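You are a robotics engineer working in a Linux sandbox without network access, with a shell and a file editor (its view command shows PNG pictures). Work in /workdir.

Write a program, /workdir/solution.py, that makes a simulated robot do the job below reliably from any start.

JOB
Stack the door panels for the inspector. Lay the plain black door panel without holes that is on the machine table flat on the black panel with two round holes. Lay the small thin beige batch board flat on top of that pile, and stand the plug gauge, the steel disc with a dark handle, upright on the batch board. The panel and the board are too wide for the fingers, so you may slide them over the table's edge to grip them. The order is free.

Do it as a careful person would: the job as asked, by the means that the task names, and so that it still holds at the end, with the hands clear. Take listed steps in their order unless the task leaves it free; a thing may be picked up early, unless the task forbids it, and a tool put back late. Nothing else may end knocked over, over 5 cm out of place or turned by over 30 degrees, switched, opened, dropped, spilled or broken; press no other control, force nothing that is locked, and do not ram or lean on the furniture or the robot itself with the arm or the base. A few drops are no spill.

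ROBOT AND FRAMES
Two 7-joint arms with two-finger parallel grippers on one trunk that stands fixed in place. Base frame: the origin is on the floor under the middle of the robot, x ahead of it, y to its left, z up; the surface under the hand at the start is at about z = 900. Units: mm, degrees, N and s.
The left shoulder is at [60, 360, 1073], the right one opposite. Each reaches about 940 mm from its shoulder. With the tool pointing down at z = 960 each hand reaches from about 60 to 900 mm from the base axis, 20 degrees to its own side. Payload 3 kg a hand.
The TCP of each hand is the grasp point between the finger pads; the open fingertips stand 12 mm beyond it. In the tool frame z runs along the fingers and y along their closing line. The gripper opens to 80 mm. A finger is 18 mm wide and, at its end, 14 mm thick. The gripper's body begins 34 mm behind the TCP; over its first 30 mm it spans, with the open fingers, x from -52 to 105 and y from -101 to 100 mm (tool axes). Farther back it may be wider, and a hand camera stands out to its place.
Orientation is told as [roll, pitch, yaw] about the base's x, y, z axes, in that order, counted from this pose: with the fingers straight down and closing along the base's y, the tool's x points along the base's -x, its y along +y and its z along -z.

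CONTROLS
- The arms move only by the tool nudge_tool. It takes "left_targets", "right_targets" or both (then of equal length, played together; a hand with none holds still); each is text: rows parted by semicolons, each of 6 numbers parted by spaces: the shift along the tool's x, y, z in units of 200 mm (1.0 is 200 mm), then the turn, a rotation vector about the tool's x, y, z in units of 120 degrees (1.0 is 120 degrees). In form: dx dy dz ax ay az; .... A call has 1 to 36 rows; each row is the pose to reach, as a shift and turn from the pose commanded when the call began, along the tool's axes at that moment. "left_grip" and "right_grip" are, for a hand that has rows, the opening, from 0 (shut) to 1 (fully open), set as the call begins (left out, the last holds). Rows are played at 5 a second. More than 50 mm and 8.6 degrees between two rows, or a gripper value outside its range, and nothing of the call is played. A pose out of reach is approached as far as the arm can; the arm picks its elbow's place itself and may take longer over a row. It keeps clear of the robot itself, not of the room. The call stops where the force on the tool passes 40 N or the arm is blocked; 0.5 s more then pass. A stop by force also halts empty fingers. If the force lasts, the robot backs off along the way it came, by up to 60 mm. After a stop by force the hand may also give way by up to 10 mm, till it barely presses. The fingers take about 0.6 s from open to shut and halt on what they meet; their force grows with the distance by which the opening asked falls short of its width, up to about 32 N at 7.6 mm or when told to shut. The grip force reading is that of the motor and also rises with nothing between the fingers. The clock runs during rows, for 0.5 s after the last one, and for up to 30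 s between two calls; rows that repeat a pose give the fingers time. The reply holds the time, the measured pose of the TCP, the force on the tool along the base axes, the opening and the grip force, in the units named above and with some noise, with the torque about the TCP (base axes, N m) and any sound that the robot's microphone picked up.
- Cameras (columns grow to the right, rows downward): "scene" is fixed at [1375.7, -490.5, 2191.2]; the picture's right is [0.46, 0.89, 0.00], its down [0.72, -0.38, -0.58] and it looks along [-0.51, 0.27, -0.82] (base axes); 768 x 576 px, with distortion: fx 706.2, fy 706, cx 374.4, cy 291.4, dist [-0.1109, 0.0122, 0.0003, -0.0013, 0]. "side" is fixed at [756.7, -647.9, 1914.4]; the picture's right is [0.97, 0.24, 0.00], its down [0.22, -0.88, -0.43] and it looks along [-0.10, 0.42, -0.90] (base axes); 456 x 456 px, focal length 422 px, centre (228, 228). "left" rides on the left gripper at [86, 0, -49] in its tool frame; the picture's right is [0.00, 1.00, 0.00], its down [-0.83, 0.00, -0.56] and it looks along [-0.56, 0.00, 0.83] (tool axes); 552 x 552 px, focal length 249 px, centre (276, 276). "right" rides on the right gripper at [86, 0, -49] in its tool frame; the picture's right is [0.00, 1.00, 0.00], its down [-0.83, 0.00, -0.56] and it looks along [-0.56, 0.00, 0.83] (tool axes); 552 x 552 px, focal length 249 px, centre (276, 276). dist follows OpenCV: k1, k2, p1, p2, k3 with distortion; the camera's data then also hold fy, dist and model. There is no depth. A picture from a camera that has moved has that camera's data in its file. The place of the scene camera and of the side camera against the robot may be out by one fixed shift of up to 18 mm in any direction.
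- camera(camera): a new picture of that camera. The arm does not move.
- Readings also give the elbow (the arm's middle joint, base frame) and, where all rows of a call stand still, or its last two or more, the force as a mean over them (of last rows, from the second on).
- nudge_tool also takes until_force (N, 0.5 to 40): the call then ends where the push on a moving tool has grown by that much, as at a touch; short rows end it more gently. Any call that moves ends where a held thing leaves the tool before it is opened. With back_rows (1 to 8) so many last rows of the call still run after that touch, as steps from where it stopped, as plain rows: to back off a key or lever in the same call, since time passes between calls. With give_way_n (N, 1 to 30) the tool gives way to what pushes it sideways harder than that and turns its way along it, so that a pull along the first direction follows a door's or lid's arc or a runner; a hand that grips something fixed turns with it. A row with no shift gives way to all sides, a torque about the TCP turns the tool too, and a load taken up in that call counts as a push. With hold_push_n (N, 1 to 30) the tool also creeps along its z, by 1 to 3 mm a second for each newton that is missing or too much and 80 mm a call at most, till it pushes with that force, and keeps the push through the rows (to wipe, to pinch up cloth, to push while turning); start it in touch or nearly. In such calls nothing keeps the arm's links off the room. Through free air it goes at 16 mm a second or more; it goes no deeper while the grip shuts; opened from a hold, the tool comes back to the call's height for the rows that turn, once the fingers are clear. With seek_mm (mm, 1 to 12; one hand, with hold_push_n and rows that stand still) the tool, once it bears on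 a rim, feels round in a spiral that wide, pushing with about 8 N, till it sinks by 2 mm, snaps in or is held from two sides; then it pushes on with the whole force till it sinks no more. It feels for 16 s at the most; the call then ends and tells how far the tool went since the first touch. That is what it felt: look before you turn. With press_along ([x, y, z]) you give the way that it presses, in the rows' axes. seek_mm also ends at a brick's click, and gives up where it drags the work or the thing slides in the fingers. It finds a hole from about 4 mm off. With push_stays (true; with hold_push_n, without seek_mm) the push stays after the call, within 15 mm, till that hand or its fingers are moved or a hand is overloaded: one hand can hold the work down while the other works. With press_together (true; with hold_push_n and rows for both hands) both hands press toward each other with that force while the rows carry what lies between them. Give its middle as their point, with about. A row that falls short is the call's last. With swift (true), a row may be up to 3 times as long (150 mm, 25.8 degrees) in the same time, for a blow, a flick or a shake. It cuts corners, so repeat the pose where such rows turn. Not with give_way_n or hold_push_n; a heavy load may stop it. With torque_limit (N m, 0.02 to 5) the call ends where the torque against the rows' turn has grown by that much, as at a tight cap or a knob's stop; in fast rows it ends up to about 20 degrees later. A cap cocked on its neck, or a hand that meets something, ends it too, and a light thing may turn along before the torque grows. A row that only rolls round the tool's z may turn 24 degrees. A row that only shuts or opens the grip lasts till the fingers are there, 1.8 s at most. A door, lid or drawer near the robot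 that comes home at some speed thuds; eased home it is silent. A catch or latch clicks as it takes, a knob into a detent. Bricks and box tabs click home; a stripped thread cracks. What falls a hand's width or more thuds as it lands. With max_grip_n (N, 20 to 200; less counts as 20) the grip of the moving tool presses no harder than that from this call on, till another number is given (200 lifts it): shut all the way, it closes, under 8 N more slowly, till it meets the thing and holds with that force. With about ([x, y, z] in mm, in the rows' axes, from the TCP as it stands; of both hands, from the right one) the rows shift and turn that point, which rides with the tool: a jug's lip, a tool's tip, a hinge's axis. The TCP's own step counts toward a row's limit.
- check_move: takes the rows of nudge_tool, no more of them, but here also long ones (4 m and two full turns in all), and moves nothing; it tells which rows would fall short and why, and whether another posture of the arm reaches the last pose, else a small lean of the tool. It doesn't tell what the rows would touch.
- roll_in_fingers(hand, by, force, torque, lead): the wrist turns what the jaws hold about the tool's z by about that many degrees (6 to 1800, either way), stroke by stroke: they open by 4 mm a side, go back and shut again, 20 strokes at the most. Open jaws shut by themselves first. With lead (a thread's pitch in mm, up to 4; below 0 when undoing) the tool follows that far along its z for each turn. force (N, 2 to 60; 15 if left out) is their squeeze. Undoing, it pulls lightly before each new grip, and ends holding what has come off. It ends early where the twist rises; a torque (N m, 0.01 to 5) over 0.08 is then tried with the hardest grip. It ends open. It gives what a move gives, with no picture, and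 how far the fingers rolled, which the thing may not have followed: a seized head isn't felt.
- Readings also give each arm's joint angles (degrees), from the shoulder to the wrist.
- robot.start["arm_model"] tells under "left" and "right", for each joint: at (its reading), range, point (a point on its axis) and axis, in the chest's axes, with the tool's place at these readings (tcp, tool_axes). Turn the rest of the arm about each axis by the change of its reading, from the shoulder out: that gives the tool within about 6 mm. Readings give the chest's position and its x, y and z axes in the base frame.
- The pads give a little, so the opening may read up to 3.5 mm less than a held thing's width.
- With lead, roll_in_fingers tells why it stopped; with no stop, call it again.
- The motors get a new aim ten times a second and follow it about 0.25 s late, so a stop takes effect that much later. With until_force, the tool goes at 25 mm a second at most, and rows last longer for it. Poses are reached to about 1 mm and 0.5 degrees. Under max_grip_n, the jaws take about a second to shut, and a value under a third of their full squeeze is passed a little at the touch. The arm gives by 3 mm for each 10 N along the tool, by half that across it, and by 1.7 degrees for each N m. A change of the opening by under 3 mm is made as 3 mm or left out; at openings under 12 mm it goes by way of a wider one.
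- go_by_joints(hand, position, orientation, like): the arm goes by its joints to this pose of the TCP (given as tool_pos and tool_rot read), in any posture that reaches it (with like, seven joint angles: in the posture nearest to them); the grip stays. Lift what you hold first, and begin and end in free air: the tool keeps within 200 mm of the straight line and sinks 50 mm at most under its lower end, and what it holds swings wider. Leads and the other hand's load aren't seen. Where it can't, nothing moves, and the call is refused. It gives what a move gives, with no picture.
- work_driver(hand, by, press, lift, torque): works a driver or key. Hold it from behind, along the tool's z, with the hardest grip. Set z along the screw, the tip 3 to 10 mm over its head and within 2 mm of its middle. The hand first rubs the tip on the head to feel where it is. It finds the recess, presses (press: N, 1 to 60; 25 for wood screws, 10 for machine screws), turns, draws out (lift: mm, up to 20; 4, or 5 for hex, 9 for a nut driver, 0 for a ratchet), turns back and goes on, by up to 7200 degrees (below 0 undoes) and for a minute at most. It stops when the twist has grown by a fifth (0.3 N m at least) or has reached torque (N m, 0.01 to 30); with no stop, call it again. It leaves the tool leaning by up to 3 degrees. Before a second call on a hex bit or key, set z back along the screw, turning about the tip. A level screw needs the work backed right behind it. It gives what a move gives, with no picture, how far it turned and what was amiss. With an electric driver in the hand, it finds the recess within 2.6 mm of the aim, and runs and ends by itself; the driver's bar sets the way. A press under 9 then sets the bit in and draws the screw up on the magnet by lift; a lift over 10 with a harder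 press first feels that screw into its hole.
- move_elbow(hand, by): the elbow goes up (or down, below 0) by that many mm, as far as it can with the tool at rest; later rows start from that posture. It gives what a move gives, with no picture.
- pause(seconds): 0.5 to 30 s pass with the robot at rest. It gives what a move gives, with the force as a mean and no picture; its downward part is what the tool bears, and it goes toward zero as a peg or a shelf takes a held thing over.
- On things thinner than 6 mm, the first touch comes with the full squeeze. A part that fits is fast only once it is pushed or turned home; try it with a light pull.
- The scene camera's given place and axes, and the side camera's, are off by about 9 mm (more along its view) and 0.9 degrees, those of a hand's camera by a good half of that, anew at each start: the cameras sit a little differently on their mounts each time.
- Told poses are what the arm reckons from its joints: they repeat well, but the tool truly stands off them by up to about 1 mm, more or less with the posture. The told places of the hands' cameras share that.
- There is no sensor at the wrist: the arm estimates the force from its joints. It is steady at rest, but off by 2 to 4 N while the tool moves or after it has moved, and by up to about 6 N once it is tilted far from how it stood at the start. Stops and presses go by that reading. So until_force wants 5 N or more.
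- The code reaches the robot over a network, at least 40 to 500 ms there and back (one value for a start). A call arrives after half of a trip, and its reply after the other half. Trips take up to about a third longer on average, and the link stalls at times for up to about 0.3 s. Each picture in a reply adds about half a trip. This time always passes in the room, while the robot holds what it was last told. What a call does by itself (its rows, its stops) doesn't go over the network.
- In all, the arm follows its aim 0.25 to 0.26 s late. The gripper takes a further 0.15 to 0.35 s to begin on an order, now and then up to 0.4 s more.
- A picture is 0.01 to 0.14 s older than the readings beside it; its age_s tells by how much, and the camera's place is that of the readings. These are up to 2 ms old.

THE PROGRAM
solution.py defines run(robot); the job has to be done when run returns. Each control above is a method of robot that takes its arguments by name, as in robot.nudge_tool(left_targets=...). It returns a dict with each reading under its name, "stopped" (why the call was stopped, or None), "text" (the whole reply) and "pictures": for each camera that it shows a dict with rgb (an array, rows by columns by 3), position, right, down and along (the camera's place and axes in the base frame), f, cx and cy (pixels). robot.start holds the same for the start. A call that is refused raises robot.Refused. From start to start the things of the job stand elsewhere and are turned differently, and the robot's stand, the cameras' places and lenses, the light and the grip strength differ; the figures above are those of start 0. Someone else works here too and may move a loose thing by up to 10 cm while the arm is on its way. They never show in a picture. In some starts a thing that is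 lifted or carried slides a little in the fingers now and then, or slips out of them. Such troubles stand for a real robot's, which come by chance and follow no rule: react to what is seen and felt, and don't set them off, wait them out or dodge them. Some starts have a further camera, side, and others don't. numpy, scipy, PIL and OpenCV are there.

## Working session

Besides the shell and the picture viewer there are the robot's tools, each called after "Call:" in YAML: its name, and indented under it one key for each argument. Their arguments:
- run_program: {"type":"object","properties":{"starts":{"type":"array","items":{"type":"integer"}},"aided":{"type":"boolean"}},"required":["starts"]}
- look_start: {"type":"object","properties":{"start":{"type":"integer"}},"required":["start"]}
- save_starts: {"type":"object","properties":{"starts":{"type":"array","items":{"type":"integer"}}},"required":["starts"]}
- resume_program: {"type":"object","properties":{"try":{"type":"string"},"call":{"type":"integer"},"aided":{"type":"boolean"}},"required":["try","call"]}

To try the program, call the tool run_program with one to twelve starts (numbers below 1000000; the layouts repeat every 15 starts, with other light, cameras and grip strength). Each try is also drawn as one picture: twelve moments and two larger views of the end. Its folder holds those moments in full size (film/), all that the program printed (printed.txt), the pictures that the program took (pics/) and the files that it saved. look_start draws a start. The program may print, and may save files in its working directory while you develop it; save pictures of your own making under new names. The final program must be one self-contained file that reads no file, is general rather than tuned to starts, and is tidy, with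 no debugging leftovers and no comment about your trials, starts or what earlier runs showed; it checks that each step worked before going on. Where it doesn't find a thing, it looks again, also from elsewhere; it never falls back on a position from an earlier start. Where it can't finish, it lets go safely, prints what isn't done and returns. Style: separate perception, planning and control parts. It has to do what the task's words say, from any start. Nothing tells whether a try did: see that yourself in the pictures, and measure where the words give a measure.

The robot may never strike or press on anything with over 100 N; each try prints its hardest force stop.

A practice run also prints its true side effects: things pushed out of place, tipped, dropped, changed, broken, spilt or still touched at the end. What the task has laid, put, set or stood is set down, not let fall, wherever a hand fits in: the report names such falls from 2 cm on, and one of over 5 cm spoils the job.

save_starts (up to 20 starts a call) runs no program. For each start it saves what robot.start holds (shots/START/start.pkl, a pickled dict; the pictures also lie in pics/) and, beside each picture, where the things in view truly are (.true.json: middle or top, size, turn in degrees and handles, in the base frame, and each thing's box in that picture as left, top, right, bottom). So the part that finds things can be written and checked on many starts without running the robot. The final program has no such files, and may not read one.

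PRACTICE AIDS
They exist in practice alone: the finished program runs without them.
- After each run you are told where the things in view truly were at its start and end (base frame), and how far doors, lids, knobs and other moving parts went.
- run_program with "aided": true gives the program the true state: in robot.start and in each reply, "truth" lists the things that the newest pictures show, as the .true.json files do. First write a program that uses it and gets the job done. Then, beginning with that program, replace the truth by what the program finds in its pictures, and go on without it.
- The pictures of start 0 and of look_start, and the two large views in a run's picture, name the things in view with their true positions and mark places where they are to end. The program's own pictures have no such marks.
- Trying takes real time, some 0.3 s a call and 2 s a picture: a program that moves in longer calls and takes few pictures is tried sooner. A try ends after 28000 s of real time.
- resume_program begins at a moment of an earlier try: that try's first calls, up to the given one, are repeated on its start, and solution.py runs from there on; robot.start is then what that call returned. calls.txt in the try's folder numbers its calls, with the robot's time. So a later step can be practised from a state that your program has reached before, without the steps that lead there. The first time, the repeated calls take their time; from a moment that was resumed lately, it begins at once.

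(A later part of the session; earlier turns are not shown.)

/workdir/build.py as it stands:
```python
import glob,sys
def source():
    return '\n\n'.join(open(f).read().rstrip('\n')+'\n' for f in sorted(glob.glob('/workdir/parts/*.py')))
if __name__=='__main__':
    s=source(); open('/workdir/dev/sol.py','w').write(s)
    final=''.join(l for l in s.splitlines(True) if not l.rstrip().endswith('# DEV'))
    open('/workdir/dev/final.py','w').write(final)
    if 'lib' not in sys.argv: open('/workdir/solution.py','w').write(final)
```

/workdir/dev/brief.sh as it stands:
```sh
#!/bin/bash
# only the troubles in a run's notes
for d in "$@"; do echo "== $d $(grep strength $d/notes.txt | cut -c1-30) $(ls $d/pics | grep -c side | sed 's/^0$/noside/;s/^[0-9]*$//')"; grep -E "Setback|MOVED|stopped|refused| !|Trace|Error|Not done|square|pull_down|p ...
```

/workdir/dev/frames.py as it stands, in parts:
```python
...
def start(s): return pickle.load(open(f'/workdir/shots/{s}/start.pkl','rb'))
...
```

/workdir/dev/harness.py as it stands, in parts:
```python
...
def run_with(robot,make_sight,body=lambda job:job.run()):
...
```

```bash
cd /workdir && cat dev/harness.py; cat dev/forced.py; cat dev/frames.py | head -40; sed -n 1400,1700p solution.py
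```

```text
"""Development harness: logs calls, and can stand in the truth for perception."""
import sys,os,pickle,time,traceback
os.environ.setdefault('OMP_NUM_THREADS','1')
sys.path.insert(0,'/workdir/dev')
import numpy as np, sol, truth as T
from sol import *
NAMES={v:k for k,v in T.NAMES.items()}
def on_trolley(tap,t,rep):
    if t['name']!='door panel': return False
    if not hasattr(tap,'machine') or callable(tap.machine):
        c=[x['centre'] for x in rep['truth'] if x['name']=='bored door panel'][0]
        tap.number=int(np.argmin([np.linalg.norm(T.layout(k).bored.middle-c) for k in range(15)])); tap.machine=T.layout(tap.number).machine
    return apply(inverse(tap.machine),t['centre'])[1]>650
class Tap:
    """Wraps the robot; keeps every reply (without pixels) and the latest truth."""
    def __init__(s,robot):
        s.r=robot; s.start=robot.start; s.Refused=robot.Refused; s.log=[]; s.true={}; s.fresh=set(); s.active=None; s.n=-1; s.note('start',{},robot.start)
    def note(s,name,args,rep):
        e={k:v for k,v in rep.items() if k not in('pictures','text')}
        e['pictures']={c:{k:v for k,v in p.items() if k!='rgb'} for c,p in rep.get('pictures',{}).items()}
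        s.log.append((name,args,e)); s.n+=1
        e['truth']=[t for t in rep.get('truth',[]) if t['name'] in NAMES and not on_trolley(s,t,rep)]
        for t in e['truth']:
            old=s.true.get(NAMES.get(t['name']))
            if old and NAMES[t['name']]!=s.active and np.linalg.norm(np.subtract(old['centre'],t['centre']))>4: print('   [%d] MOVED %s'%(s.n,NAMES[t['name']]),old['centre'],'->',t['centre'],old['yaw'],t['yaw'],t['tilt'])
            if t['name'] in NAMES: s.true[NAMES[t['name']]]=t; s.fresh.add(NAMES[t['name']])
        if rep.get('stopped') and 'as much as was asked' not in str(rep['stopped']): print('   [%d] %s'%(s.n,rep['stopped'].split('(the readings')[0].replace('the force on the tool passed its limit','force')[:110]))
        for k in rep:
            if 'out of reach' in k or 'sound' in k or 'heard' in k: print('   [%d] %s: %s'%(s.n,k,rep[k]))
    def __getattr__(s,name):
        def f(**a):
            try: rep=getattr(s.r,name)(**a)
            except s.Refused as e:
                print('   refused',name,str(e)[:150]); s.log.append((name,a,None)); s.n+=1; raise
            s.note(name,a,rep); return rep
        return f
def tblock(t):
    b=T.block(t)
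    if t['name']=='plug gauge': return Block(b.pose,GAUGE_SIZE)
    return Block(b.pose,BOARD_SIZE if 'board' in t['name'] else PANEL_SIZE)
class LoggedSight(Sight):
    """The program's own perception; only prints how it compares with the truth, if that is there."""
    def __init__(s,tap): super().__init__(); s.tap=tap; s.last={}
    def expect(s,name,pose):
        s.tap.log.append(('expect',name,pose)); s.tap.active=name; super().expect(name,pose)
    def study(s,pictures,blocks,balls):
        t0=time.time(); super().study(pictures,blocks,balls); L=s.layout; out=[]
        for n in SIZES:
            b=getattr(L,n); t=s.tap.true.get(n)
            if n==s.held:
                if t: out.append('held %s %s tilt %s'%(n,t['centre'],t['tilt']))
                continue
            if b is None: out.append(n+' ?'); continue
            flag='*' if s.is_sure(n) else '+' if s.is_seen(n) else '-'; key=(flag,s.belief.parts[n][0]); e=''
            if t: d=b.middle-t['centre']; y=0 if n=='gauge' else wrap(b.yaw-t['yaw'],180); big=np.abs(d).max()>5 or abs(y)>2; e=' err %.0f,%.0f,%.0f %.1f%s'%(*d,y,' !' if big and flag=='*' else '')
            if s.last.get(n)!=key or t and big and flag=='*': out.append('%s%s %s%s%s'%(n,flag,np.round([*b.middle,b.yaw]).astype(int).tolist(),'' if b.pose[2,2]>.9995 else ' tilt %.0f'%np.degrees(np.arccos(b.pose[2,2])),e))
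            s.last[n]=key
        if out: print('   [%d] see %s:'%(s.tap.n,''.join(c[0].upper() for c in pictures if c in HANDS)),' | '.join(out))
        if s.tap.active and s.is_sure(s.tap.active): s.tap.active=None
def run_with(robot,make_sight,body=lambda job:job.run()):
    import contextlib
    tap=Tap(robot); t=time.time(); err=''
    with open('notes.txt','w',buffering=1) as f, contextlib.redirect_stdout(f):
        try: body(Job(Body(tap),make_sight(tap)))
        except Exception: err=traceback.format_exc(); print(err)
    pickle.dump(tap.log,open('log.pkl','wb'))
    txt=open('notes.txt').read()
    print('END calls %d real %.0f steps %d setbacks %d %s'%(len(tap.log),time.time()-t,txt.count('STEP'),txt.count('Setback:'),err[-200:] or txt.splitlines()[-1]))
"""Forces put_back on each first carry and deliver on each second one."""
import sys; sys.path.insert(0,'/workdir/dev')
from harness import *
def body(job):
    seen={}; travel=Arm.travel; next_step=job.next_step; state={'back':False}
    def cut(arm,space,way):
        if job.cargo and way is job.cargo[1].way:
            name=job.cargo[0].name; seen[name]=seen.get(name,0)+1
            if seen[name]==1: travel(arm,space,way[:len(way)//2]); state['back']=True; return False
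            if seen[name]==2: return False
        return travel(arm,space,way)
    def step():
        if job.cargo and state['back']: state['back']=False; return job.put_back
        return next_step()
    Arm.travel=cut; job.next_step=step; job.run()
def run(robot): run_with(robot,LoggedSight,body)
"""True machine frames and things of the saved starts (development only)."""
import json,glob,pickle,numpy as np
YAW={1:-45,3:-45,4:-45,7:-45,8:-45,2:45}
def things(s):
    T={}
    for f in glob.glob(f'/workdir/shots/{s}/pics/*.true.json'):
        for t in json.load(open(f))['things']: T[t['name']]=t
    return T
def frame(s):
    s%=15
    T=things(s); a=np.radians(YAW.get(s,0)); R=np.array([[np.cos(a),-np.sin(a),0],[np.sin(a),np.cos(a),0],[0,0,1]])
    for n,(u,v) in {'second cup bit':(146,0),'second boring head':(144,0),'bore button':(554,-414)}.items():
        if n in T:
            m=R.T@np.array(T[n]['centre']); e=round((m[0]-u)/50)*50; v0=round((m[1]-v-9)/50)*50+9
            return R,R@np.array([e,v0,0.]),YAW.get(s,0),e,v0
def start(s): return pickle.load(open(f'/workdir/shots/{s}/start.pkl','rb'))
def project(c,P):
    d=np.asarray(P,float)-c['position']; z=d@np.array(c['along']); x=d@np.array(c['right'])/z; y=d@np.array(c['down'])/z
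    r2=x*x+y*y
    if 'dist' in c:
        k1,k2,p1,p2,k3=c['dist']; g=1+k1*r2+k2*r2**2+k3*r2**3
        x,y=x*g+2*p1*x*y+p2*(r2+2*x*x),y*g+p1*(r2+2*y*y)+2*p2*x*y
    return np.stack([c['f']*x+c['cx'],c.get('fy',c['f'])*y+c['cy']],-1),np.where(r2<3,z,-1)
if __name__=='__main__':
    for s in range(15):
        R,o,y,e,v0=frame(s); T=things(s)
        f=lambda n:'%4.0f %5.0f %3.0f'%(*(R.T@(np.array(T[n]['centre'])-o))[:2],(T[n]['yaw']-y)%180)
        sh=lambda k:'%4.0f %5.0f'%tuple((R.T@(np.array([60,360*k,0])-o))[:2])
        print('%2d yaw %3d e %d v0 %d | L %s R %s | panel %s | bored %s | board %s | gauge %s'%(s,y,e,v0,sh(1),sh(-1),f('door panel'),f('bored door panel'),f('batch board'),f('plug gauge')[:10]))
        return np.min([self.room.clearance_of(self.load.balls, tools), (self.load.most_lean - lean) * 3,
                       (self.layout.depth_of(landings) + self.load.leeway) / 2,
                       10 + (self.layout.table_height + 330 - middles[:, 2]) / 10], axis=0)

    def tool_clearance(self, tools):
        free = self.hand_clearance(tools)
        return free if self.load is None else np.minimum(free, self.load_clearance(tools))

    def clearance(self, postures):
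        return np.minimum(self.arm_clearance(postures), self.tool_clearance(self.model.tools(postures)))

    def levelled(self, postures):
        """The nearest postures in which the load is level."""
        for _ in range(0 if self.load is None else 3):
            links = self.model.links(postures)
            level = links[:, 6, :3, :3] @ self.model.tool_at_zero[:3, self.load.level_axis]
            axes = np.einsum("njab,jb->nja", links[:, :, :3, :3], self.model.axes)
            slopes = axes[..., 0] * level[:, None, 1] - axes[..., 1] * level[:, None, 0]
            motion = slopes / JOINT_LEVERS
            postures = postures - np.degrees(motion * (level[:, 2] / (dot(motion, slopes) + 1e-4))[:, None])
        return postures

    def postures_for(self, tools, least=0.0, spacing=8.0):
        """The free postures that reach these tool poses: number of the pose, posture, clearance."""
        source, postures = self.model.solve(np.asarray(tools), spacing)
        if not len(source):
            return source, postures, np.zeros(0)
        clearance = self.arm_clearance(postures)
        free = clearance >= least
        return source[free], postures[free], clearance[free]

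    def follow(self, postures, steps):
        """Where the arm's controller takes postures along steps of tool poses (one row for each).

        Gives the postures and the least clearance so far at every step; a run is given up, with a
        clearance of minus infinity, after it has met something or fallen behind.
        """
        path = np.zeros(steps.shape[:2] + (7,))
        clearance = np.full(steps.shape[:2], -np.inf)
        running, least = np.arange(len(postures)), np.full(len(postures), np.inf)
        for index in range(steps.shape[1]):
            if not len(running):
                break
            postures, strain = self.model.track(postures, steps[running, index])
            least = np.min([least, self.arm_clearance(postures), (self.MOST_STRAIN - strain) * 2], axis=0)
            path[running, index], clearance[running, index] = postures, least
            going = least > -self.ARM_MARGIN
            running, postures, least = running[going], postures[going], least[going]
        return path, clearance


# ======================================================================================
# Planning: motions of one arm
# ======================================================================================

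JOINT_LEVERS = np.array([9.0, 9.0, 6.0, 7.0, 3.5, 4.0, 2.0])    # mm that the arm moves for a degree
AMPLE = 25.0                # a clearance of this many mm is all that is asked for


def joint_distance(a, b):
    return np.abs(a - b) @ JOINT_LEVERS


def tightness(clearance):
    """The cost of having less than ample clearance."""
    lack = np.clip(AMPLE - clearance, 0, 1e3)
    return 1.5 * lack + lack ** 2 / 5


@dataclass
class Course:
    """Named legs of tool poses that a hand goes through one after the other."""
    legs: dict
    cost: float = 0.0
    opening: float = FULL_OPENING
    manner: object = None       # how the hand slides the thing
    place: np.ndarray = None    # where the thing lies that the course picks up
    outcome: np.ndarray = None  # the pose in which the course leaves the thing

    @cached_property
    def steps(self):
        poses = [pose for leg in self.legs.values() for pose in leg]
        return np.concatenate([poses[:1], interpolate(poses[0], poses[1:])]) if poses[1:] else np.array(poses)

    def shifted(self, by):
        return replace(self, legs={name: [shifted(pose, by) for pose in leg] for name, leg in self.legs.items()})


@dataclass
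class Fit:
    """A course, and postures in which an arm can go through it."""
    hand: str
    course: Course
    postures: np.ndarray
    clearance: float

    @property
    def cost(self):
        return self.course.cost + tightness(self.clearance)


def padded(runs):
    """Runs of poses as one array; the shorter ones stand still at their ends."""
    longest = max(len(run) for run in runs)
    return np.array([run[np.minimum(np.arange(longest), len(run) - 1)] for run in runs])


def starting_postures(space, tools, most):
    """For each tool pose up to so many free postures that differ well: numbers and postures."""
    source, postures, clearance = space.postures_for(np.reshape(tools, (-1, 4, 4)), least=2.0, spacing=6.0)
    chosen = []
    for number in np.unique(source):
        own = np.flatnonzero(source == number)
        worth = np.minimum(clearance[own], 2 * AMPLE) + AMPLE
        apart = np.full(len(own), 1e4)
        for _ in range(min(most, len(own))):
            best = np.argmax(apart * worth)
            chosen.append(own[best])
            apart = np.minimum(apart, joint_distance(postures[own], postures[own[best]]))
    return source[chosen], postures[chosen]


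def fit_courses(space, courses, most=8):
    """All found ways in which the arm can go through one of the courses, the best first."""
    if not courses:
        return []
    reached, _, _ = space.postures_for([course.steps[-1] for course in courses])
    courses = [courses[number] for number in np.unique(reached)]
    if not courses:
        return []
    source, postures = starting_postures(space, [course.steps[0] for course in courses], most)
    paths, clearance = space.follow(postures, padded([course.steps for course in courses])[source])
    fits = [Fit(space.hand, courses[number], path[:len(courses[number].steps)], least)
            for number, path, least in zip(source, paths, clearance[:, -1]) if least >= 0]
    return sorted(fits, key=lambda fit: fit.cost)


def course_outcome(space, posture, course):
    """The posture in which the arm ends a course that it begins in this one, and its least clearance on the way."""
    path, clearance = space.follow(np.array([posture]), course.steps[None])
    return path[0, -1], clearance[0, -1]


class Router:
    """Finds a way from one of the starts to one of the goals by growing a tree from either side.

    Its lines are straight between postures, bent only to keep a load level.
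    """

    STEP = 40.0

    def __init__(self, space, starts, goals, wanted, random):
        self.space, self.wanted, self.random = space, wanted, random
        self.starts, self.goals = np.array(starts), np.array(goals)
        self.ends = np.concatenate([self.starts, self.goals])
        self.at_ends = space.clearance(self.ends)

    def find(self, rounds):
        """The postures of a way in short steps and the numbers of its start and goal, or None."""
        trees = [[[start] for start in self.starts], [[goal] for goal in self.goals]]
        side, grown, aims = 0, trees[0], [np.zeros((0, 7))] * 2
        for round_ in range(2 * rounds):
            ways = self._join(grown, trees[1 - side])
            if ways:
                way = min(ways, key=self._length)
                way = self._shorten(way if side == 0 else way[::-1])
                return (way, int(joint_distance(self.starts, way[0]).argmin()),
                        int(joint_distance(self.goals, way[-1]).argmin()))
            if round_ % 10 == 0:
                more = self._free_postures()
                aims = [np.concatenate([own, more]) for own in aims]
            side = round_ % 2
            if not len(aims[side]):
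                break
            grown, aims[side] = self._grow(trees[side], trees[1 - side], aims[side])
        return None

    @staticmethod
    def _length(way):
        return np.linalg.norm(np.diff(way, axis=0) * JOINT_LEVERS, axis=1).sum()

    def _spare(self, postures):
        """The clearance beyond what is needed; near the way's ends less will do."""
        needed = (self.at_ends - 2 + 0.03 * joint_distance(postures[:, None], self.ends)).min(1)
        return self.space.clearance(postures) - np.minimum(needed, self.wanted)

    def _lines(self, starts, ends):
        """The free beginning of each line, as postures, and whether that is all of it."""
        counts = np.ceil(joint_distance(starts, ends) / self.STEP).astype(int) + 1
        postures = self.space.levelled(np.concatenate(
            [np.linspace(start, end, count + 1) for start, end, count in zip(starts, ends, counts)]))
        free = self._spare(postures) >= 0
        free[1:] &= joint_distance(postures[1:], postures[:-1]) < 2.5 * self.STEP
        firsts = np.cumsum(counts + 1)[:-1]
        return [(line[1:], True) if ok[1:].all() else (line[1:1 + np.argmin(ok[1:])], False)
                for line, ok in zip(np.split(postures, firsts), np.split(free, firsts))]

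    def _creep(self, stems, aims, steps=14, tries=8):
        """Lengthens branches toward their aims by small steps that feel round what is in the way."""
        branches, going = [list(stem) for stem in stems], np.arange(len(stems))
        for _ in range(steps):
            tips = np.array([branches[number][-1] for number in going])
            left = (aims[going] - tips) * JOINT_LEVERS
            moves = unit(unit(left + 1e-6)[:, None] + self.random.normal(0, 0.5, (len(going), tries, 7)))
            trials = self.space.levelled((tips[:, None] + 0.7 * self.STEP * moves / JOINT_LEVERS).reshape(-1, 7))
            spare, trials = self._spare(trials).reshape(-1, tries), trials.reshape(-1, tries, 7)
            gain = (np.linalg.norm(left, axis=1)[:, None]
                    - np.linalg.norm((aims[going, None] - trials) * JOINT_LEVERS, axis=2))
            worth = np.where(spare >= 0, gain + 1.5 * np.minimum(spare, 12), -np.inf)
            for number, trial, value in zip(going, trials, worth):
                if value.max() > 0:
                    branches[number].append(trial[value.argmax()])
            going = going[worth.max(1) > 0]
            if not len(going):
                break
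        return branches

    @staticmethod
    def _nearest(tree, postures):
        tips = spatial.cKDTree([branch[-1] * JOINT_LEVERS for branch in tree])
        distances, numbers = tips.query(postures * JOINT_LEVERS, p=1)
        return [tree[number] for number in numbers], distances

    def _join(self, branches, other_tree):
        """Reaches from the other tree toward the branches; gives the ways that this completes."""
        stems, distances = self._nearest(other_tree, np.array([branch[-1] for branch in branches]))
        branches, stems = zip(*[(branches[number], stems[number]) for number in np.argsort(distances)[:4]])
        aims = np.array([branch[-1] for branch in branches])
        for _ in range(2):
            lines = self._lines(np.array([stem[-1] for stem in stems]), aims)
            stems = [stem + list(line) for stem, (line, _) in zip(stems, lines)]
            ways = [np.array(branch[:-1] + stem[::-1]) for branch, stem, (_, whole) in zip(branches, stems, lines)
                    if whole]
            if ways:
                return ways
            stems = self._creep(stems, aims)
        other_tree += stems
        return []

    def _free_postures(self, count=1200):
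        """Free postures whose tools are scattered around the straight ways between the ends."""
        space, random = self.space, self.random
        first, last = (random.choice(space.model.tools(ends), count) for ends in (self.starts, self.goals))
        places = first[:, :3, 3] + random.random((count, 1)) * (last - first)[:, :3, 3]
        places += random.normal((0, 0, 50), (80, 80, 70), (count, 3))
        axes = np.where(random.random((count, 1, 1)) < 0.5, first, last)[:, :3, :3]
        tilt_axis = np.eye(3)[1 if space.load is None else space.load.level_axis]
        tools = frames(places, turn_about(UP, random.normal(0, 50, count)) @ axes
                       @ turn_about(tilt_axis, random.normal(0, 30, count)))
        tools = tools[space.tool_clearance(tools) > self.wanted + 4]
        source, postures, _ = space.postures_for(tools, self.wanted + 4, spacing=15.0)
        return postures[random.random(len(source)) < 5 / np.bincount(source)[source]]

    def _grow(self, tree, other_tree, aims, count=10):
        """Adds branches toward some of the aims, those near both trees first; gives the rest too."""
        stems, distances = self._nearest(tree, aims)
        order = distances * self.random.uniform(0.7, 1.5, len(aims)) + 0.6 * self._nearest(other_tree, aims)[1]
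        chosen = np.argsort(order + 1e4 * (distances < 4 * self.STEP))[:count]
        grown = self._creep([stems[number] for number in chosen], aims[chosen], steps=22)
        tree += grown
        return grown, np.delete(aims, chosen, axis=0)

    def _shorten(self, way):
        for round_ in range(16):
            firsts = self.random.integers(0, len(way), 6)
            pairs = np.column_stack([firsts, np.minimum(firsts + self.random.integers(4, 40, 6), len(way) - 1)])
            if round_ < 3:
                pairs[0, 0], pairs[1, 1] = 0, len(way) - 1
            lines = self._lines(*way[pairs.T])
            free_from, parts = 0, []
            for (first, last), (line, whole) in sorted(zip(pairs, lines), key=lambda cut: tuple(cut[0])):
                if whole and free_from <= first < last:
                    parts += [way[free_from:first + 1], line[:-1]]
                    free_from = last
            way = np.concatenate(parts + [way[free_from:]])
        return way


def plan_approach(space, start, fits, random):
    """A way to the beginning of one of the fits, by their cost and nearness: way and fit, or None."""
    fits = sorted(fits, key=lambda fit: fit.cost + joint_distance(start, fit.postures[0]) / 60)
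    for count, wanted, rounds in ((2, AMPLE, 4), (8, AMPLE, 15), (30, AMPLE / 2, 40), (30, 4, 60)):
        goals = [fit.postures[0] for fit in fits[:count]]
        found = goals and Router(space, [start], goals, wanted, random).find(rounds)
        if found:
            return found[0], fits[found[2]]
    return None


def rest_fits(space):
    """Postures in which an idle arm is folded up beside the robot."""
    postures = np.array([(turn, lean, 0, bend, 0, 180 - bend - lean, 0)
                         for turn in range(-150, -30, 10) for lean, bend in ((-30, 130), (-45, 140), (-20, 110))],
                        float)
    fits = [Fit(space.hand, Course({"rest": [space.model.tool(posture)]}, abs(posture[0] + 100) + max(0, 80 - gap)),
                posture[None], gap) for posture, gap in zip(postures, space.clearance(postures)) if gap >= AMPLE]
    return sorted(fits, key=lambda fit: fit.cost)


# ======================================================================================
# Planning: sliding, gripping and laying flat things
```

```bash
cd /workdir && cat > dev/noside.py <<'EOF'
"""Runs the job as if the start had no side camera."""
import sys; sys.path.insert(0,'/workdir/dev')
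from harness import *
def body(job):
    tap=job.body.robot
    tap.start=dict(tap.start,pictures={c:p for c,p in tap.start['pictures'].items() if c!='side'})
    job.run()
def run(robot): run_with(robot,LoggedSight,body)
EOF
python3 build.py lib && cp dev/noside.py solution.py
```

```text
(no output)
```

Call:
run_program:
  starts: [510,511,512,513,514,515,516,517]
  aided: true

```text
start 510: the program ran to its end; ended at 542 s after 240 calls; force stops 1, the hardest at 40 N; side effects: batch board tipped; picture: runs/036_start510/film.png
truly, at the start (base frame, mm): door panel middle [654.0, 456.0, 909.0], turned -112.0 degrees; bored door panel middle [662.0, -10.0, 909.0], turned 102.0 degrees; batch board middle [756.0, -522.0, 903.0], turned -113.0 degrees; plug gauge middle [852.0, -103.0, 938.0], turned -107.0 degrees; second cup bit middle [696.0, 359.0, 1102.0], turned to 0.0 degrees (shut 0.0, open 360.0); second boring head middle [694.0, 359.0, 1290.0], slid to -0.0 (shut 0.0, open 192.0); second depth wheel middle [650.0, 359.0, 1398.0], turned to 180.0 degrees (shut 0.0, open 180.0)
truly, at the end (base frame, mm): door panel middle [657.0, -9.0, 927.0], turned -78.0 degrees; bored door panel middle [662.0, -10.0, 909.0], turned 102.0 degrees; batch board middle [657.0, -10.0, 936.0], turned 112.0 degrees; plug gauge middle [657.0, -10.0, 977.0], turned -106.0 degrees
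truly, parts that move: second cup bit turns from 0 (shut) to 360 (open) degrees: 0 at the start, 0 to 0 on the way, 0 at the end; second boring head slides from 0 (shut) to 192 (open) mm: -0 at the start, -0 to -0 on the way, -0 at the end; second depth wheel turns from 0 (shut) to 180 (open) degrees: 180 at the start, 180 to 180 on the way, 180 at the end; first boring head slides from 0 (shut) to 192 (open) mm: -0 at the start, -0 to -0 on the way, -0 at the end; first cup bit turns from 0 (shut) to 360 (open) degrees: 0 at the start, 0 to 0 on the way, 0 at the end; hinge arm turns from 0 (shut) to 100 (open) degrees: -0 at the start, -0 to -0 on the way, -0 at the end; hinge arm turns from 0 (shut) to 100 (open) degrees: -0 at the start, -0 to -0 on the way, -0 at the end; hinge arm turns from 0 (shut) to 100 (open) degrees: -0 at the start, -0 to -0 on the way, -0 at the end
END calls 261 real 515 steps 18 setbacks 1 Done: the pile is stacked and the hands are clear.

start 511: the program ran to its end; ended at 501 s after 226 calls; force stops 2, the hardest at 40 N; side effects: none; picture: runs/036_start511/film.png
truly, at the start (base frame, mm): door panel middle [714.0, -177.0, 909.0], turned 116.0 degrees; bored door panel middle [351.0, -622.0, 909.0], turned 14.0 degrees; batch board middle [4.0, -779.0, 903.0], turned 175.0 degrees; plug gauge middle [557.0, -447.0, 938.0], turned 28.0 degrees; second cup bit middle [675.0, -238.0, 1102.0], turned to 0.0 degrees (shut 0.0, open 360.0); second boring head middle [674.0, -237.0, 1290.0], slid to -0.0 (shut 0.0, open 192.0); second depth wheel middle [642.0, -205.0, 1398.0], turned to 180.0 degrees (shut 0.0, open 180.0); first cup bit middle [847.0, -65.0, 1102.0], turned to 0.0 degrees (shut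 0.0, open 360.0); first boring head middle [846.0, -64.0, 1290.0], slid to -0.0 (shut 0.0, open 192.0)
truly, at the end (base frame, mm): door panel middle [352.0, -630.0, 927.0], turned -166.0 degrees; bored door panel middle [351.0, -622.0, 909.0], turned 14.0 degrees; batch board middle [349.0, -631.0, 936.0], turned -155.0 degrees; plug gauge middle [347.0, -632.0, 977.0], turned 129.0 degrees
truly, parts that move: second cup bit turns from 0 (shut) to 360 (open) degrees: 0 at the start, 0 to 0 on the way, 0 at the end; second boring head slides from 0 (shut) to 192 (open) mm: -0 at the start, -0 to -0 on the way, -0 at the end; second depth wheel turns from 0 (shut) to 180 (open) degrees: 180 at the start, 180 to 180 on the way, 180 at the end; first cup bit turns from 0 (shut) to 360 (open) degrees: 0 at the start, 0 to 0 on the way, 0 at the end; first boring head slides from 0 (shut) to 192 (open) mm: -0 at the start, -0 to -0 on the way, -0 at the end; bore button slides from 0 (shut) to 5 (open) mm: -0 at the start, -0 to -0 on the way, -0 at the end; motor start button slides from 0 (shut) to 5 (open) mm: -0 at the start, -0 to -0 on the way, -0 at the end; counter reset button slides from 0 (shut) to 5 (open) mm: -0 at the start, -0 to -0 on the way, -0 at the end
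END calls 244 real 546 steps 17 setbacks 0 Done: the pile is stacked and the hands are clear.

start 512: the program ran to its end; ended at 806 s after 345 calls; force stops 1, the hardest at 40 N; side effects: none; picture: runs/036_start512/film.png
truly, at the start (base frame, mm): door panel middle [266.0, 658.0, 909.0], turned 57.0 degrees; bored door panel middle [562.0, 377.0, 909.0], turned 133.0 degrees; batch board middle [887.0, 118.0, 903.0], turned 89.0 degrees; plug gauge middle [774.0, 687.0, 938.0], turned -2.0 degrees; second cup bit middle [202.0, 710.0, 1102.0], turned to 0.0 degrees (shut 0.0, open 360.0); second boring head middle [201.0, 709.0, 1290.0], slid to -0.0 (shut 0.0, open 192.0); second depth wheel middle [170.0, 678.0, 1398.0], turned to 180.0 degrees (shut 0.0, open 180.0)
truly, at the end (base frame, mm): door panel middle [563.0, 375.0, 927.0], turned 136.0 degrees; bored door panel middle [562.0, 377.0, 909.0], turned 133.0 degrees; batch board middle [562.0, 374.0, 936.0], turned 136.0 degrees; plug gauge middle [563.0, 372.0, 977.0], turned -22.0 degrees; first boring head middle [29.0, 882.0, 1290.0], slid to -0.0 (shut 0.0, open 192.0); first cup bit middle [30.0, 883.0, 1102.0], turned to 0.0 degrees (shut 0.0, open 360.0); second boring head middle [201.0, 709.0, 1290.0], slid to -0.0 (shut 0.0, open 192.0); second cup bit middle [202.0, 710.0, 1102.0], turned to 0.0 degrees (shut 0.0, open 360.0); second depth wheel middle [170.0, 678.0, 1398.0], turned to 180.0 degrees (shut 0.0, open 180.0); wood chip middle [-17.0, 1011.0, 902.0], turned -25.0 degrees
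truly, parts that move: second cup bit turns from 0 (shut) to 360 (open) degrees: 0 at the start, 0 to 0 on the way, 0 at the end; second boring head slides from 0 (shut) to 192 (open) mm: -0 at the start, -0 to -0 on the way, -0 at the end; second depth wheel turns from 0 (shut) to 180 (open) degrees: 180 at the start, 180 to 180 on the way, 180 at the end; first boring head slides from 0 (shut) to 192 (open) mm: -0 at the start, -0 to -0 on the way, -0 at the end; first cup bit turns from 0 (shut) to 360 (open) degrees: 0 at the start, 0 to 0 on the way, 0 at the end; bore button slides from 0 (shut) to 5 (open) mm: -0 at the start, -0 to -0 on the way, -0 at the end; motor start button slides from 0 (shut) to 5 (open) mm: -0 at the start, -0 to -0 on the way, -0 at the end; counter reset button slides from 0 (shut) to 5 (open) mm: -0 at the start, -0 to -0 on the way, -0 at the end
END calls 379 real 864 steps 36 setbacks 0 Done: the pile is stacked and the hands are clear.

start 513: the program ran to its end; ended at 453 s after 217 calls; force stops 1, the hardest at 40 N; side effects: none; picture: runs/036_start513/film.png
truly, at the start (base frame, mm): door panel middle [741.0, -124.0, 909.0], turned 74.0 degrees; bored door panel middle [383.0, -453.0, 909.0], turned -141.0 degrees; batch board middle [91.0, -632.0, 903.0], turned -62.0 degrees; plug gauge middle [444.0, -701.0, 938.0], turned 50.0 degrees
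truly, at the end (base frame, mm): door panel middle [383.0, -453.0, 927.0], turned -141.0 degrees; bored door panel middle [382.0, -452.0, 909.0], turned -141.0 degrees; batch board middle [383.0, -454.0, 936.0], turned -131.0 degrees; plug gauge middle [383.0, -456.0, 977.0], turned 170.0 degrees
truly, parts that move: first head switch turns from 0 (shut) to 90 (open) degrees: 90 at the start, 90 to 90 on the way, 90 at the end; motor stop button slides from 0 (shut) to 5 (open) mm: -0 at the start, -0 to -0 on the way, -0 at the end; motor start button slides from 0 (shut) to 5 (open) mm: -0 at the start, -0 to -0 on the way, -0 at the end; second head switch turns from 0 (shut) to 90 (open) degrees: 90 at the start, 90 to 90 on the way, 90 at the end; drill head switch turns from 0 (shut) to 90 (open) degrees: 0 at the start, 0 to 0 on the way, 0 at the end; emergency stop button slides from 0 (shut) to 12 (open) mm: 0 at the start, 0 to 0 on the way, 0 at the end; mains switch turns from 0 (shut) to 90 (open) degrees: 90 at the start, 90 to 90 on the way, 90 at the end; bore button slides from 0 (shut) to 5 (open) mm: -0 at the start, -0 to -0 on the way, -0 at the end
END calls 233 real 499 steps 19 setbacks 1 Done: the pile is stacked and the hands are clear.

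start 514: the program ran to its end; ended at 345 s after 174 calls; force stops 1, the hardest at 40 N; side effects: none; picture: runs/036_start514/film.png
truly, at the start (base frame, mm): door panel middle [726.0, -235.0, 909.0], turned 105.0 degrees; bored door panel middle [370.0, -606.0, 909.0], turned -150.0 degrees; batch board middle [166.0, -804.0, 903.0], turned 139.0 degrees; plug gauge middle [697.0, -812.0, 938.0], turned 89.0 degrees; second boring head middle [745.0, -237.0, 1290.0], slid to -0.0 (shut 0.0, open 192.0); second cup bit middle [746.0, -238.0, 1102.0], turned to 0.0 degrees (shut 0.0, open 360.0); motor start button middle [689.0, -872.0, 1085.0], slid to -0.0 (shut 0.0, open 5.0); bore button middle [742.0, -819.0, 1085.0], slid to -0.0 (shut 0.0, open 5.0); motor stop button middle [639.0, -922.0, 1085.0], slid to -0.0 (shut 0.0, open 5.0); first boring head middle [917.0, -64.0, 1290.0], slid to -0.0 (shut 0.0, open 192.0); counter reset button middle [639.0, -922.0, 1175.0], slid to -0.0 (shut 0.0, open 5.0); first cup bit middle [918.0, -65.0, 1102.0], turned to 0.0 degrees (shut 0.0, open 360.0)
truly, at the end (base frame, mm): door panel middle [374.0, -609.0, 927.0], turned -150.0 degrees; bored door panel middle [370.0, -606.0, 909.0], turned -150.0 degrees; batch board middle [376.0, -609.0, 936.0], turned -150.0 degrees; plug gauge middle [375.0, -608.0, 977.0], turned -111.0 degrees
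truly, parts that move: second boring head slides from 0 (shut) to 192 (open) mm: -0 at the start, -0 to -0 on the way, -0 at the end; second cup bit turns from 0 (shut) to 360 (open) degrees: 0 at the start, 0 to 0 on the way, 0 at the end; motor start button slides from 0 (shut) to 5 (open) mm: -0 at the start, -0 to -0 on the way, -0 at the end; bore button slides from 0 (shut) to 5 (open) mm: -0 at the start, -0 to -0 on the way, -0 at the end; motor stop button slides from 0 (shut) to 5 (open) mm: -0 at the start, -0 to -0 on the way, -0 at the end; first boring head slides from 0 (shut) to 192 (open) mm: -0 at the start, -0 to -0 on the way, -0 at the end; counter reset button slides from 0 (shut) to 5 (open) mm: -0 at the start, -0 to -0 on the way, -0 at the end; first cup bit turns from 0 (shut) to 360 (open) degrees: 0 at the start, 0 to 0 on the way, 0 at the end
END calls 188 real 382 steps 15 setbacks 1 Done: the pile is stacked and the hands are clear.

start 515: the program ran to its end; ended at 385 s after 200 calls; force stops 2, the hardest at 40 N; side effects: none; picture: runs/036_start515/film.png
truly, at the start (base frame, mm): door panel middle [597.0, 369.0, 909.0], turned -101.0 degrees; bored door panel middle [666.0, -156.0, 909.0], turned 108.0 degrees; batch board middle [611.0, -535.0, 903.0], turned -173.0 degrees; plug gauge middle [904.0, 195.0, 938.0], turned 90.0 degrees; second cup bit middle [646.0, 409.0, 1102.0], turned to 0.0 degrees (shut 0.0, open 360.0); second boring head middle [644.0, 409.0, 1290.0], slid to -0.0 (shut 0.0, open 192.0); second depth wheel middle [600.0, 409.0, 1398.0], turned to 180.0 degrees (shut 0.0, open 180.0); emergency stop button middle [1033.0, -420.0, 1090.0], slid to 0.0 (shut 0.0, open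 12.0)
truly, at the end (base frame, mm): door panel middle [667.0, -156.0, 927.0], turned -72.0 degrees; bored door panel middle [667.0, -156.0, 909.0], turned 108.0 degrees; batch board middle [668.0, -156.0, 936.0], turned -72.0 degrees; plug gauge middle [668.0, -154.0, 977.0], turned 50.0 degrees
truly, parts that move: second cup bit turns from 0 (shut) to 360 (open) degrees: 0 at the start, 0 to 0 on the way, 0 at the end; second boring head slides from 0 (shut) to 192 (open) mm: -0 at the start, -0 to -0 on the way, -0 at the end; second depth wheel turns from 0 (shut) to 180 (open) degrees: 180 at the start, 180 to 180 on the way, 180 at the end; emergency stop button slides from 0 (shut) to 12 (open) mm: 0 at the start, 0 to 0 on the way, 0 at the end; first boring head slides from 0 (shut) to 192 (open) mm: -0 at the start, -0 to -0 on the way, -0 at the end; first cup bit turns from 0 (shut) to 360 (open) degrees: 0 at the start, 0 to 0 on the way, 0 at the end; hinge arm turns from 0 (shut) to 100 (open) degrees: -0 at the start, -0 to -0 on the way, -0 at the end; hinge arm turns from 0 (shut) to 100 (open) degrees: -0 at the start, -0 to -0 on the way, -0 at the end
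END calls 216 real 404 steps 15 setbacks 0 Done: the pile is stacked and the hands are clear.

start 516: the program ran to its end; ended at 408 s after 200 calls; force stops 3, the hardest at 40 N; side effects: none; picture: runs/036_start516/film.png
truly, at the start (base frame, mm): door panel middle [536.0, 515.0, 909.0], turned -154.0 degrees; bored door panel middle [601.0, -175.0, 909.0], turned 0.0 degrees; batch board middle [471.0, -496.0, 903.0], turned 25.0 degrees; plug gauge middle [771.0, 6.0, 938.0], turned 70.0 degrees; second cup bit middle [546.0, 459.0, 1102.0], turned to 0.0 degrees (shut 0.0, open 360.0)
truly, at the end (base frame, mm): door panel middle [602.0, -167.0, 927.0], turned 180.0 degrees; bored door panel middle [601.0, -175.0, 909.0], turned 0.0 degrees; batch board middle [604.0, -167.0, 936.0], turned -10.0 degrees; plug gauge middle [604.0, -168.0, 977.0], turned 30.0 degrees
truly, parts that move: second cup bit turns from 0 (shut) to 360 (open) degrees: 0 at the start, 0 to 0 on the way, 0 at the end; second boring head slides from 0 (shut) to 192 (open) mm: -0 at the start, -0 to -0 on the way, -0 at the end; second depth wheel turns from 0 (shut) to 180 (open) degrees: 180 at the start, 180 to 180 on the way, 180 at the end; first boring head slides from 0 (shut) to 192 (open) mm: -0 at the start, -0 to -0 on the way, -0 at the end; first cup bit turns from 0 (shut) to 360 (open) degrees: 0 at the start, 0 to 0 on the way, 0 at the end; hinge arm turns from 0 (shut) to 100 (open) degrees: -0 at the start, -0 to -0 on the way, -0 at the end; hinge arm turns from 0 (shut) to 100 (open) degrees: -0 at the start, -0 to -0 on the way, -0 at the end; hinge arm turns from 0 (shut) to 100 (open) degrees: -0 at the start, -0 to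 -0 on the way, -0 at the end
END calls 216 real 435 steps 15 setbacks 0 Done: the pile is stacked and the hands are clear.

start 517: the program ran to its end; ended at 476 s after 246 calls; force stops 2, the hardest at 40 N; side effects: none; picture: runs/036_start517/film.png
truly, at the start (base frame, mm): door panel middle [827.0, -116.0, 909.0], turned -166.0 degrees; bored door panel middle [465.0, -590.0, 909.0], turned -141.0 degrees; batch board middle [188.0, -706.0, 903.0], turned 155.0 degrees; plug gauge middle [665.0, -417.0, 938.0], turned -20.0 degrees; second boring head middle [780.0, -201.0, 1290.0], slid to -0.0 (shut 0.0, open 192.0); second depth wheel middle [749.0, -170.0, 1398.0], turned to 180.0 degrees (shut 0.0, open 180.0); second cup bit middle [781.0, -202.0, 1102.0], turned to 0.0 degrees (shut 0.0, open 360.0); motor start button middle [724.0, -837.0, 1085.0], slid to -0.0 (shut 0.0, open 5.0); motor stop button middle [675.0, -886.0, 1085.0], slid to -0.0 (shut 0.0, open 5.0); counter reset button middle [675.0, -886.0, 1175.0], slid to -0.0 (shut 0.0, open 5.0); bore button middle [777.0, -784.0, 1085.0], slid to -0.0 (shut 0.0, open 5.0); first head switch middle [618.0, -936.0, 1085.0], turned to 90.0 degrees (shut 0.0, open 90.0)
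truly, at the end (base frame, mm): door panel middle [464.0, -593.0, 927.0], turned -144.0 degrees; bored door panel middle [465.0, -591.0, 909.0], turned -140.0 degrees; batch board middle [464.0, -594.0, 936.0], turned -154.0 degrees; plug gauge middle [465.0, -595.0, 977.0], turned -11.0 degrees
truly, parts that move: second boring head slides from 0 (shut) to 192 (open) mm: -0 at the start, -0 to -0 on the way, -0 at the end; second depth wheel turns from 0 (shut) to 180 (open) degrees: 180 at the start, 180 to 180 on the way, 180 at the end; second cup bit turns from 0 (shut) to 360 (open) degrees: 0 at the start, 0 to 0 on the way, 0 at the end; motor start button slides from 0 (shut) to 5 (open) mm: -0 at the start, -0 to -0 on the way, -0 at the end; motor stop button slides from 0 (shut) to 5 (open) mm: -0 at the start, -0 to -0 on the way, -0 at the end; counter reset button slides from 0 (shut) to 5 (open) mm: -0 at the start, -0 to -0 on the way, -0 at the end; bore button slides from 0 (shut) to 5 (open) mm: -0 at the start, -0 to -0 on the way, -0 at the end; first head switch turns from 0 (shut) to 90 (open) degrees: 90 at the start, 90 to 90 on the way, 90 at the end
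END calls 270 real 507 steps 23 setbacks 2 Done: the pile is stacked and the hands are clear.
```

```bash
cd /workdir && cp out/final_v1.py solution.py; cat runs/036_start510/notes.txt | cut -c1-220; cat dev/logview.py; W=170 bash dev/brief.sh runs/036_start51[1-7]
```

```text
   machine [550. 350.   0.] 2307 None
   [0] see RL: bored* [662, -11, 909, 102] err 0,-1,0 0.5 | plain* [651, 457, 909, 69] err -3,1,0 0.7 | board* [758, -523, 903, 67] err 2,-1,0 0.3 | gauge* [855, -103, 938, 0] err 3,0,0 0.0
STEP prepare  0.0
strength [18.1, 21.1]
STEP fetch_flat ('plain',) 47.9
  stroke left pinches 8 steps; cost 41 cl 27 from thing [ 0. 87. 19.]
   [31] stopped in row 12 (left hand): force at 40 N 
   [33] stopped in row 7 (left hand): the held thing left the tool; the commanded pose is now the measured one
  slid 0.7 [0. 0. 0.] 37.2 [0.8, 0.5, 0.6]
STEP look_for ('plain',) 92.9
   [41] see L: plain* [612, 401, 909, 94] err -1,1,0 0.2
STEP fetch_flat ('plain',) 98.1
  stroke left pinches 3 steps; cost 66 cl 40 from thing [50. 87. 19.]
  slid 0.7 [ 0.1  0.2 -0.7] 49.3 [3.4, -1.4, -2.6]
STEP look_for ('plain',) 131.1
   [61] see L: plain* [593, 400, 909, 105] err -0,-0,0 -0.2
STEP fetch_flat ('plain',) 142.4
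  transfer right {'roll': 90, 'tilt': 30} 23 37 10.0
held 18.0 26.6 [-0.9, 2.1, 2.4]
lifted 19.8 26.9 [-0.7, 0.1, -10.8]
   [90] see R: held plain [664.0, -8.0, 1055.0] tilt 33
landed 18.0 [-0.6, 0.6, -6.6]
lowered 18.0 [-1.1, 1.6, -7.6]
eased [-0.9, -0.4, 0.5]
STEP look_for ('plain',) 228.6
   [102] see R: plain* [658, -9, 927, 103] err 1,0,0 0.9
STEP fetch_flat ('board',) 232.0
  stroke right presses 11 steps; cost 6 cl 41 from thing [-0.  0. 15.]
  slid 0.3 [2.1 0.5 5.6] 65.7 [1.2, -0.5, 14.7]
STEP look_for ('board',) 270.3
   [118] see R: board* [579, -523, 903, 18] err 0,0,0 0.6
STEP fetch_flat ('board',) 273.7
  transfer right {'roll': 90, 'tilt': 50} 33 48 0.0
held 5.9 27.2 [0.2, 1.0, -0.6]
lifted 5.9 27.1 [-0.3, 0.7, -2.0]
   [133] stopped (right hand): the held thing left the tool; the commanded pose is now the measured one
Setback: the held thing has slipped out of the fingers.
   [135] see : board- [709, -308, 903, 0] err -104,50,0 -63.0
STEP look_for ('board',) 312.4
   [138] see R: board* [813, -358, 903, 63] err 0,0,0 -0.4
STEP fetch_flat ('board',) 317.4
  stroke right presses 16 steps; cost 34 cl 30 from thing [ 15. -20.  15.]
  slid 0.4 [ 1.8 -1.   5.4] 65.4 [4.8, -1.0, 12.9]
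STEP look_for ('board',) 359.6
   [156] see R: board* [582, -315, 903, -12] err 0,1,0 -0.6
STEP fetch_flat ('board',) 362.7
  transfer left {'roll': 90, 'tilt': 50} 23 41 4.4
held 5.9 27.2 [-0.2, -0.7, 1.5]
lifted 5.9 27.0 [0.7, -1.5, 0.1]
   [180] see L: held board [664.0, -24.0, 1034.0] tilt 130
landed 5.9 [-0.3, -1.2, 2.0]
lowered 5.9 [0.2, -4.1, 1.7]
eased [0.5, -3.3, 1.6]
STEP look_for ('board',) 443.3
   [192] see L: board* [657, -9, 937, -67] err -0,1,1 0.6
STEP fetch_gauge  446.2
  transfer right {'pitch': 68, 'roll': 180, 'short': 0.0, 'below_top': 22.0} 46 49 0.0
held 21.1 26.7 [-0.8, 0.5, 1.1]
lifted 21.1 27.3 [-0.4, 0.4, -1.5]
   [221] see R: held gauge [657.0, -10.0, 1013.0] tilt 0
stood [ 0.1 -1.  -0.8] 21.1 [1.2, -0.2, 0.3]
STEP look_for ('gauge',) 518.5
   [230] see R: gauge* [657, -9, 978, 0] err -0,1,1 0.0
STEP retire  521.5
Done: the pile is stacked and the hands are clear.
import sys,pickle,numpy as np
log=pickle.load(open(sys.argv[1]+'/log.pkl','rb')); a,b=int(sys.argv[2]),int(sys.argv[3]); n=-1
want=sys.argv[4] if len(sys.argv)>4 else None
for name,args,rep in log:
    if name=='expect':
        if a<=n<b: print('   expect',args)
        continue
    n+=1
    if not a<=n<=b: continue
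    if rep is None: print(n,name,'REFUSED'); continue
    h=args.get('hand') or ('left' if 'left_targets' in args else 'right' if 'right_targets' in args else None)
    tr=[(t['centre'],t['yaw'],t['tilt']) for t in rep.get('truth',[]) if t['name']==want]
    if h is None: print(n,name,args,*tr); continue
    rows=args.get(h+'_targets','').count(';')+1
    print(n,name[:5],h[0],rows if name[0]=='n' else np.round(args.get('like',0)).astype(int).tolist(),'t',rep['time_s'],'p',rep[h+'_tool_pos'],'r',np.round(rep[h+'_tool_rot']).astype(int).tolist(),'F',np.round(rep[h+'_force']).astype(int).tolist(),'w',rep[h+'_width'],*(tr if want else ['q',np.round(rep[h+'_joint angles']).astype(int).tolist()]),(rep['stopped'] or '')[:25])
== runs/036_start511 strength [19.0, 18.9] 
   [59] stopped in row 7 (left hand): the held thing left the tool; the commanded pose is now the measured one
   [78] stopped in row 6 (left hand): force at 40 N 
   [79] stopped in row 6 (left hand): force at 40 N 
== runs/036_start512 strength [20.7, 20.3] 
   [36] see L: board* [888, 115, 903, 89] err 1,-3,0 0.4 | gauge* [619, 62, 938, 0] err -155,-625,0 0.0 !
   [41] see L: gauge* [618, 62, 938, 0] err -156,-625,0 0.0 !
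   [49] see L: plain* [169, 675, 908, 48] err 1,-1,-1 -0.5 | gauge* [618, 62, 938, 0] err -156,-625,0 0.0 !
   [57] see L: gauge* [618, 62, 938, 0] err -156,-625,0 0.0 !
   [64] stopped in row 3 (left hand): force at 40 N 
   [72] see L: plain* [27, 715, 908, 91] err 1,1,-1 0.2 | gauge* [618, 62, 938, 0] err -156,-625,0 0.0 !
   [78] see L: gauge* [618, 62, 938, 0] err -156,-625,0 0.0 !
   [94] see L: held plain [561.0, 376.0, 1028.0] tilt 39 | gauge* [618, 62, 938, 0] err -156,-625,0 0.0 !
STEP square ('plain',) 291.0
   [213] see L: board* [699, 52, 904, 94] err 1,-3,1 -2.4 !
== runs/036_start513 strength [31.5, 33.6] 
   [46] stopped in row 4 (left hand): force at 40 N 
STEP square ('plain',) 230.7
   [124] MOVED board [91.0, -632.0, 903.0] -> [82.0, -681.0, 903.0] -62.0 -60.0 0
   [125] MOVED board [82.0, -681.0, 903.0] -> [81.0, -687.0, 903.0] -60.0 -60.0 0
Setback: the batch board is not where it was taken to be.
== runs/036_start514 strength [23.1, 24.9] 
   [38] stopped in row 9 (right hand): force at 40 N 
   [87] MOVED board [166.0, -804.0, 903.0] -> [109.0, -793.0, 903.0] 139.0 138.0 0
Setback: the batch board is not where it was taken to be.
== runs/036_start515 strength [24.4, 24.2] 
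   [37] stopped in row 11 (left hand): force at 40 N 
STEP square ('plain',) 194.2
   [96] stopped in row 9 (right hand): force at 40 N 
== runs/036_start516 strength [34.5, 34.0] 
   [33] stopped in row 10 (left hand): force at 40 N 
   [35] stopped in row 3 (left hand): force at 40 N 
   [40] stopped in row 6 (left hand): the held thing left the tool; the commanded pose is now the measured one
   [57] stopped in row 5 (left hand): force at 40 N 
== runs/036_start517 strength [20.7, 19.4] 
   [48] stopped in row 9 (right hand): the held thing left the tool; the commanded pose is now the measured one
STEP square ('plain',) 255.2
   [129] stopped in row 11 (right hand): force at 40 N 
   [131] stopped in row 7 (right hand): force at 40 N 
   [201] stopped (right hand): the held thing left the tool; the commanded pose is now the measured one
Setback: the held thing has slipped out of the fingers.
   [215] stopped in row 1 (right hand): the held thing left the tool; the commanded pose is now the measured one
Setback: the held thing has slipped out of the fingers.
```

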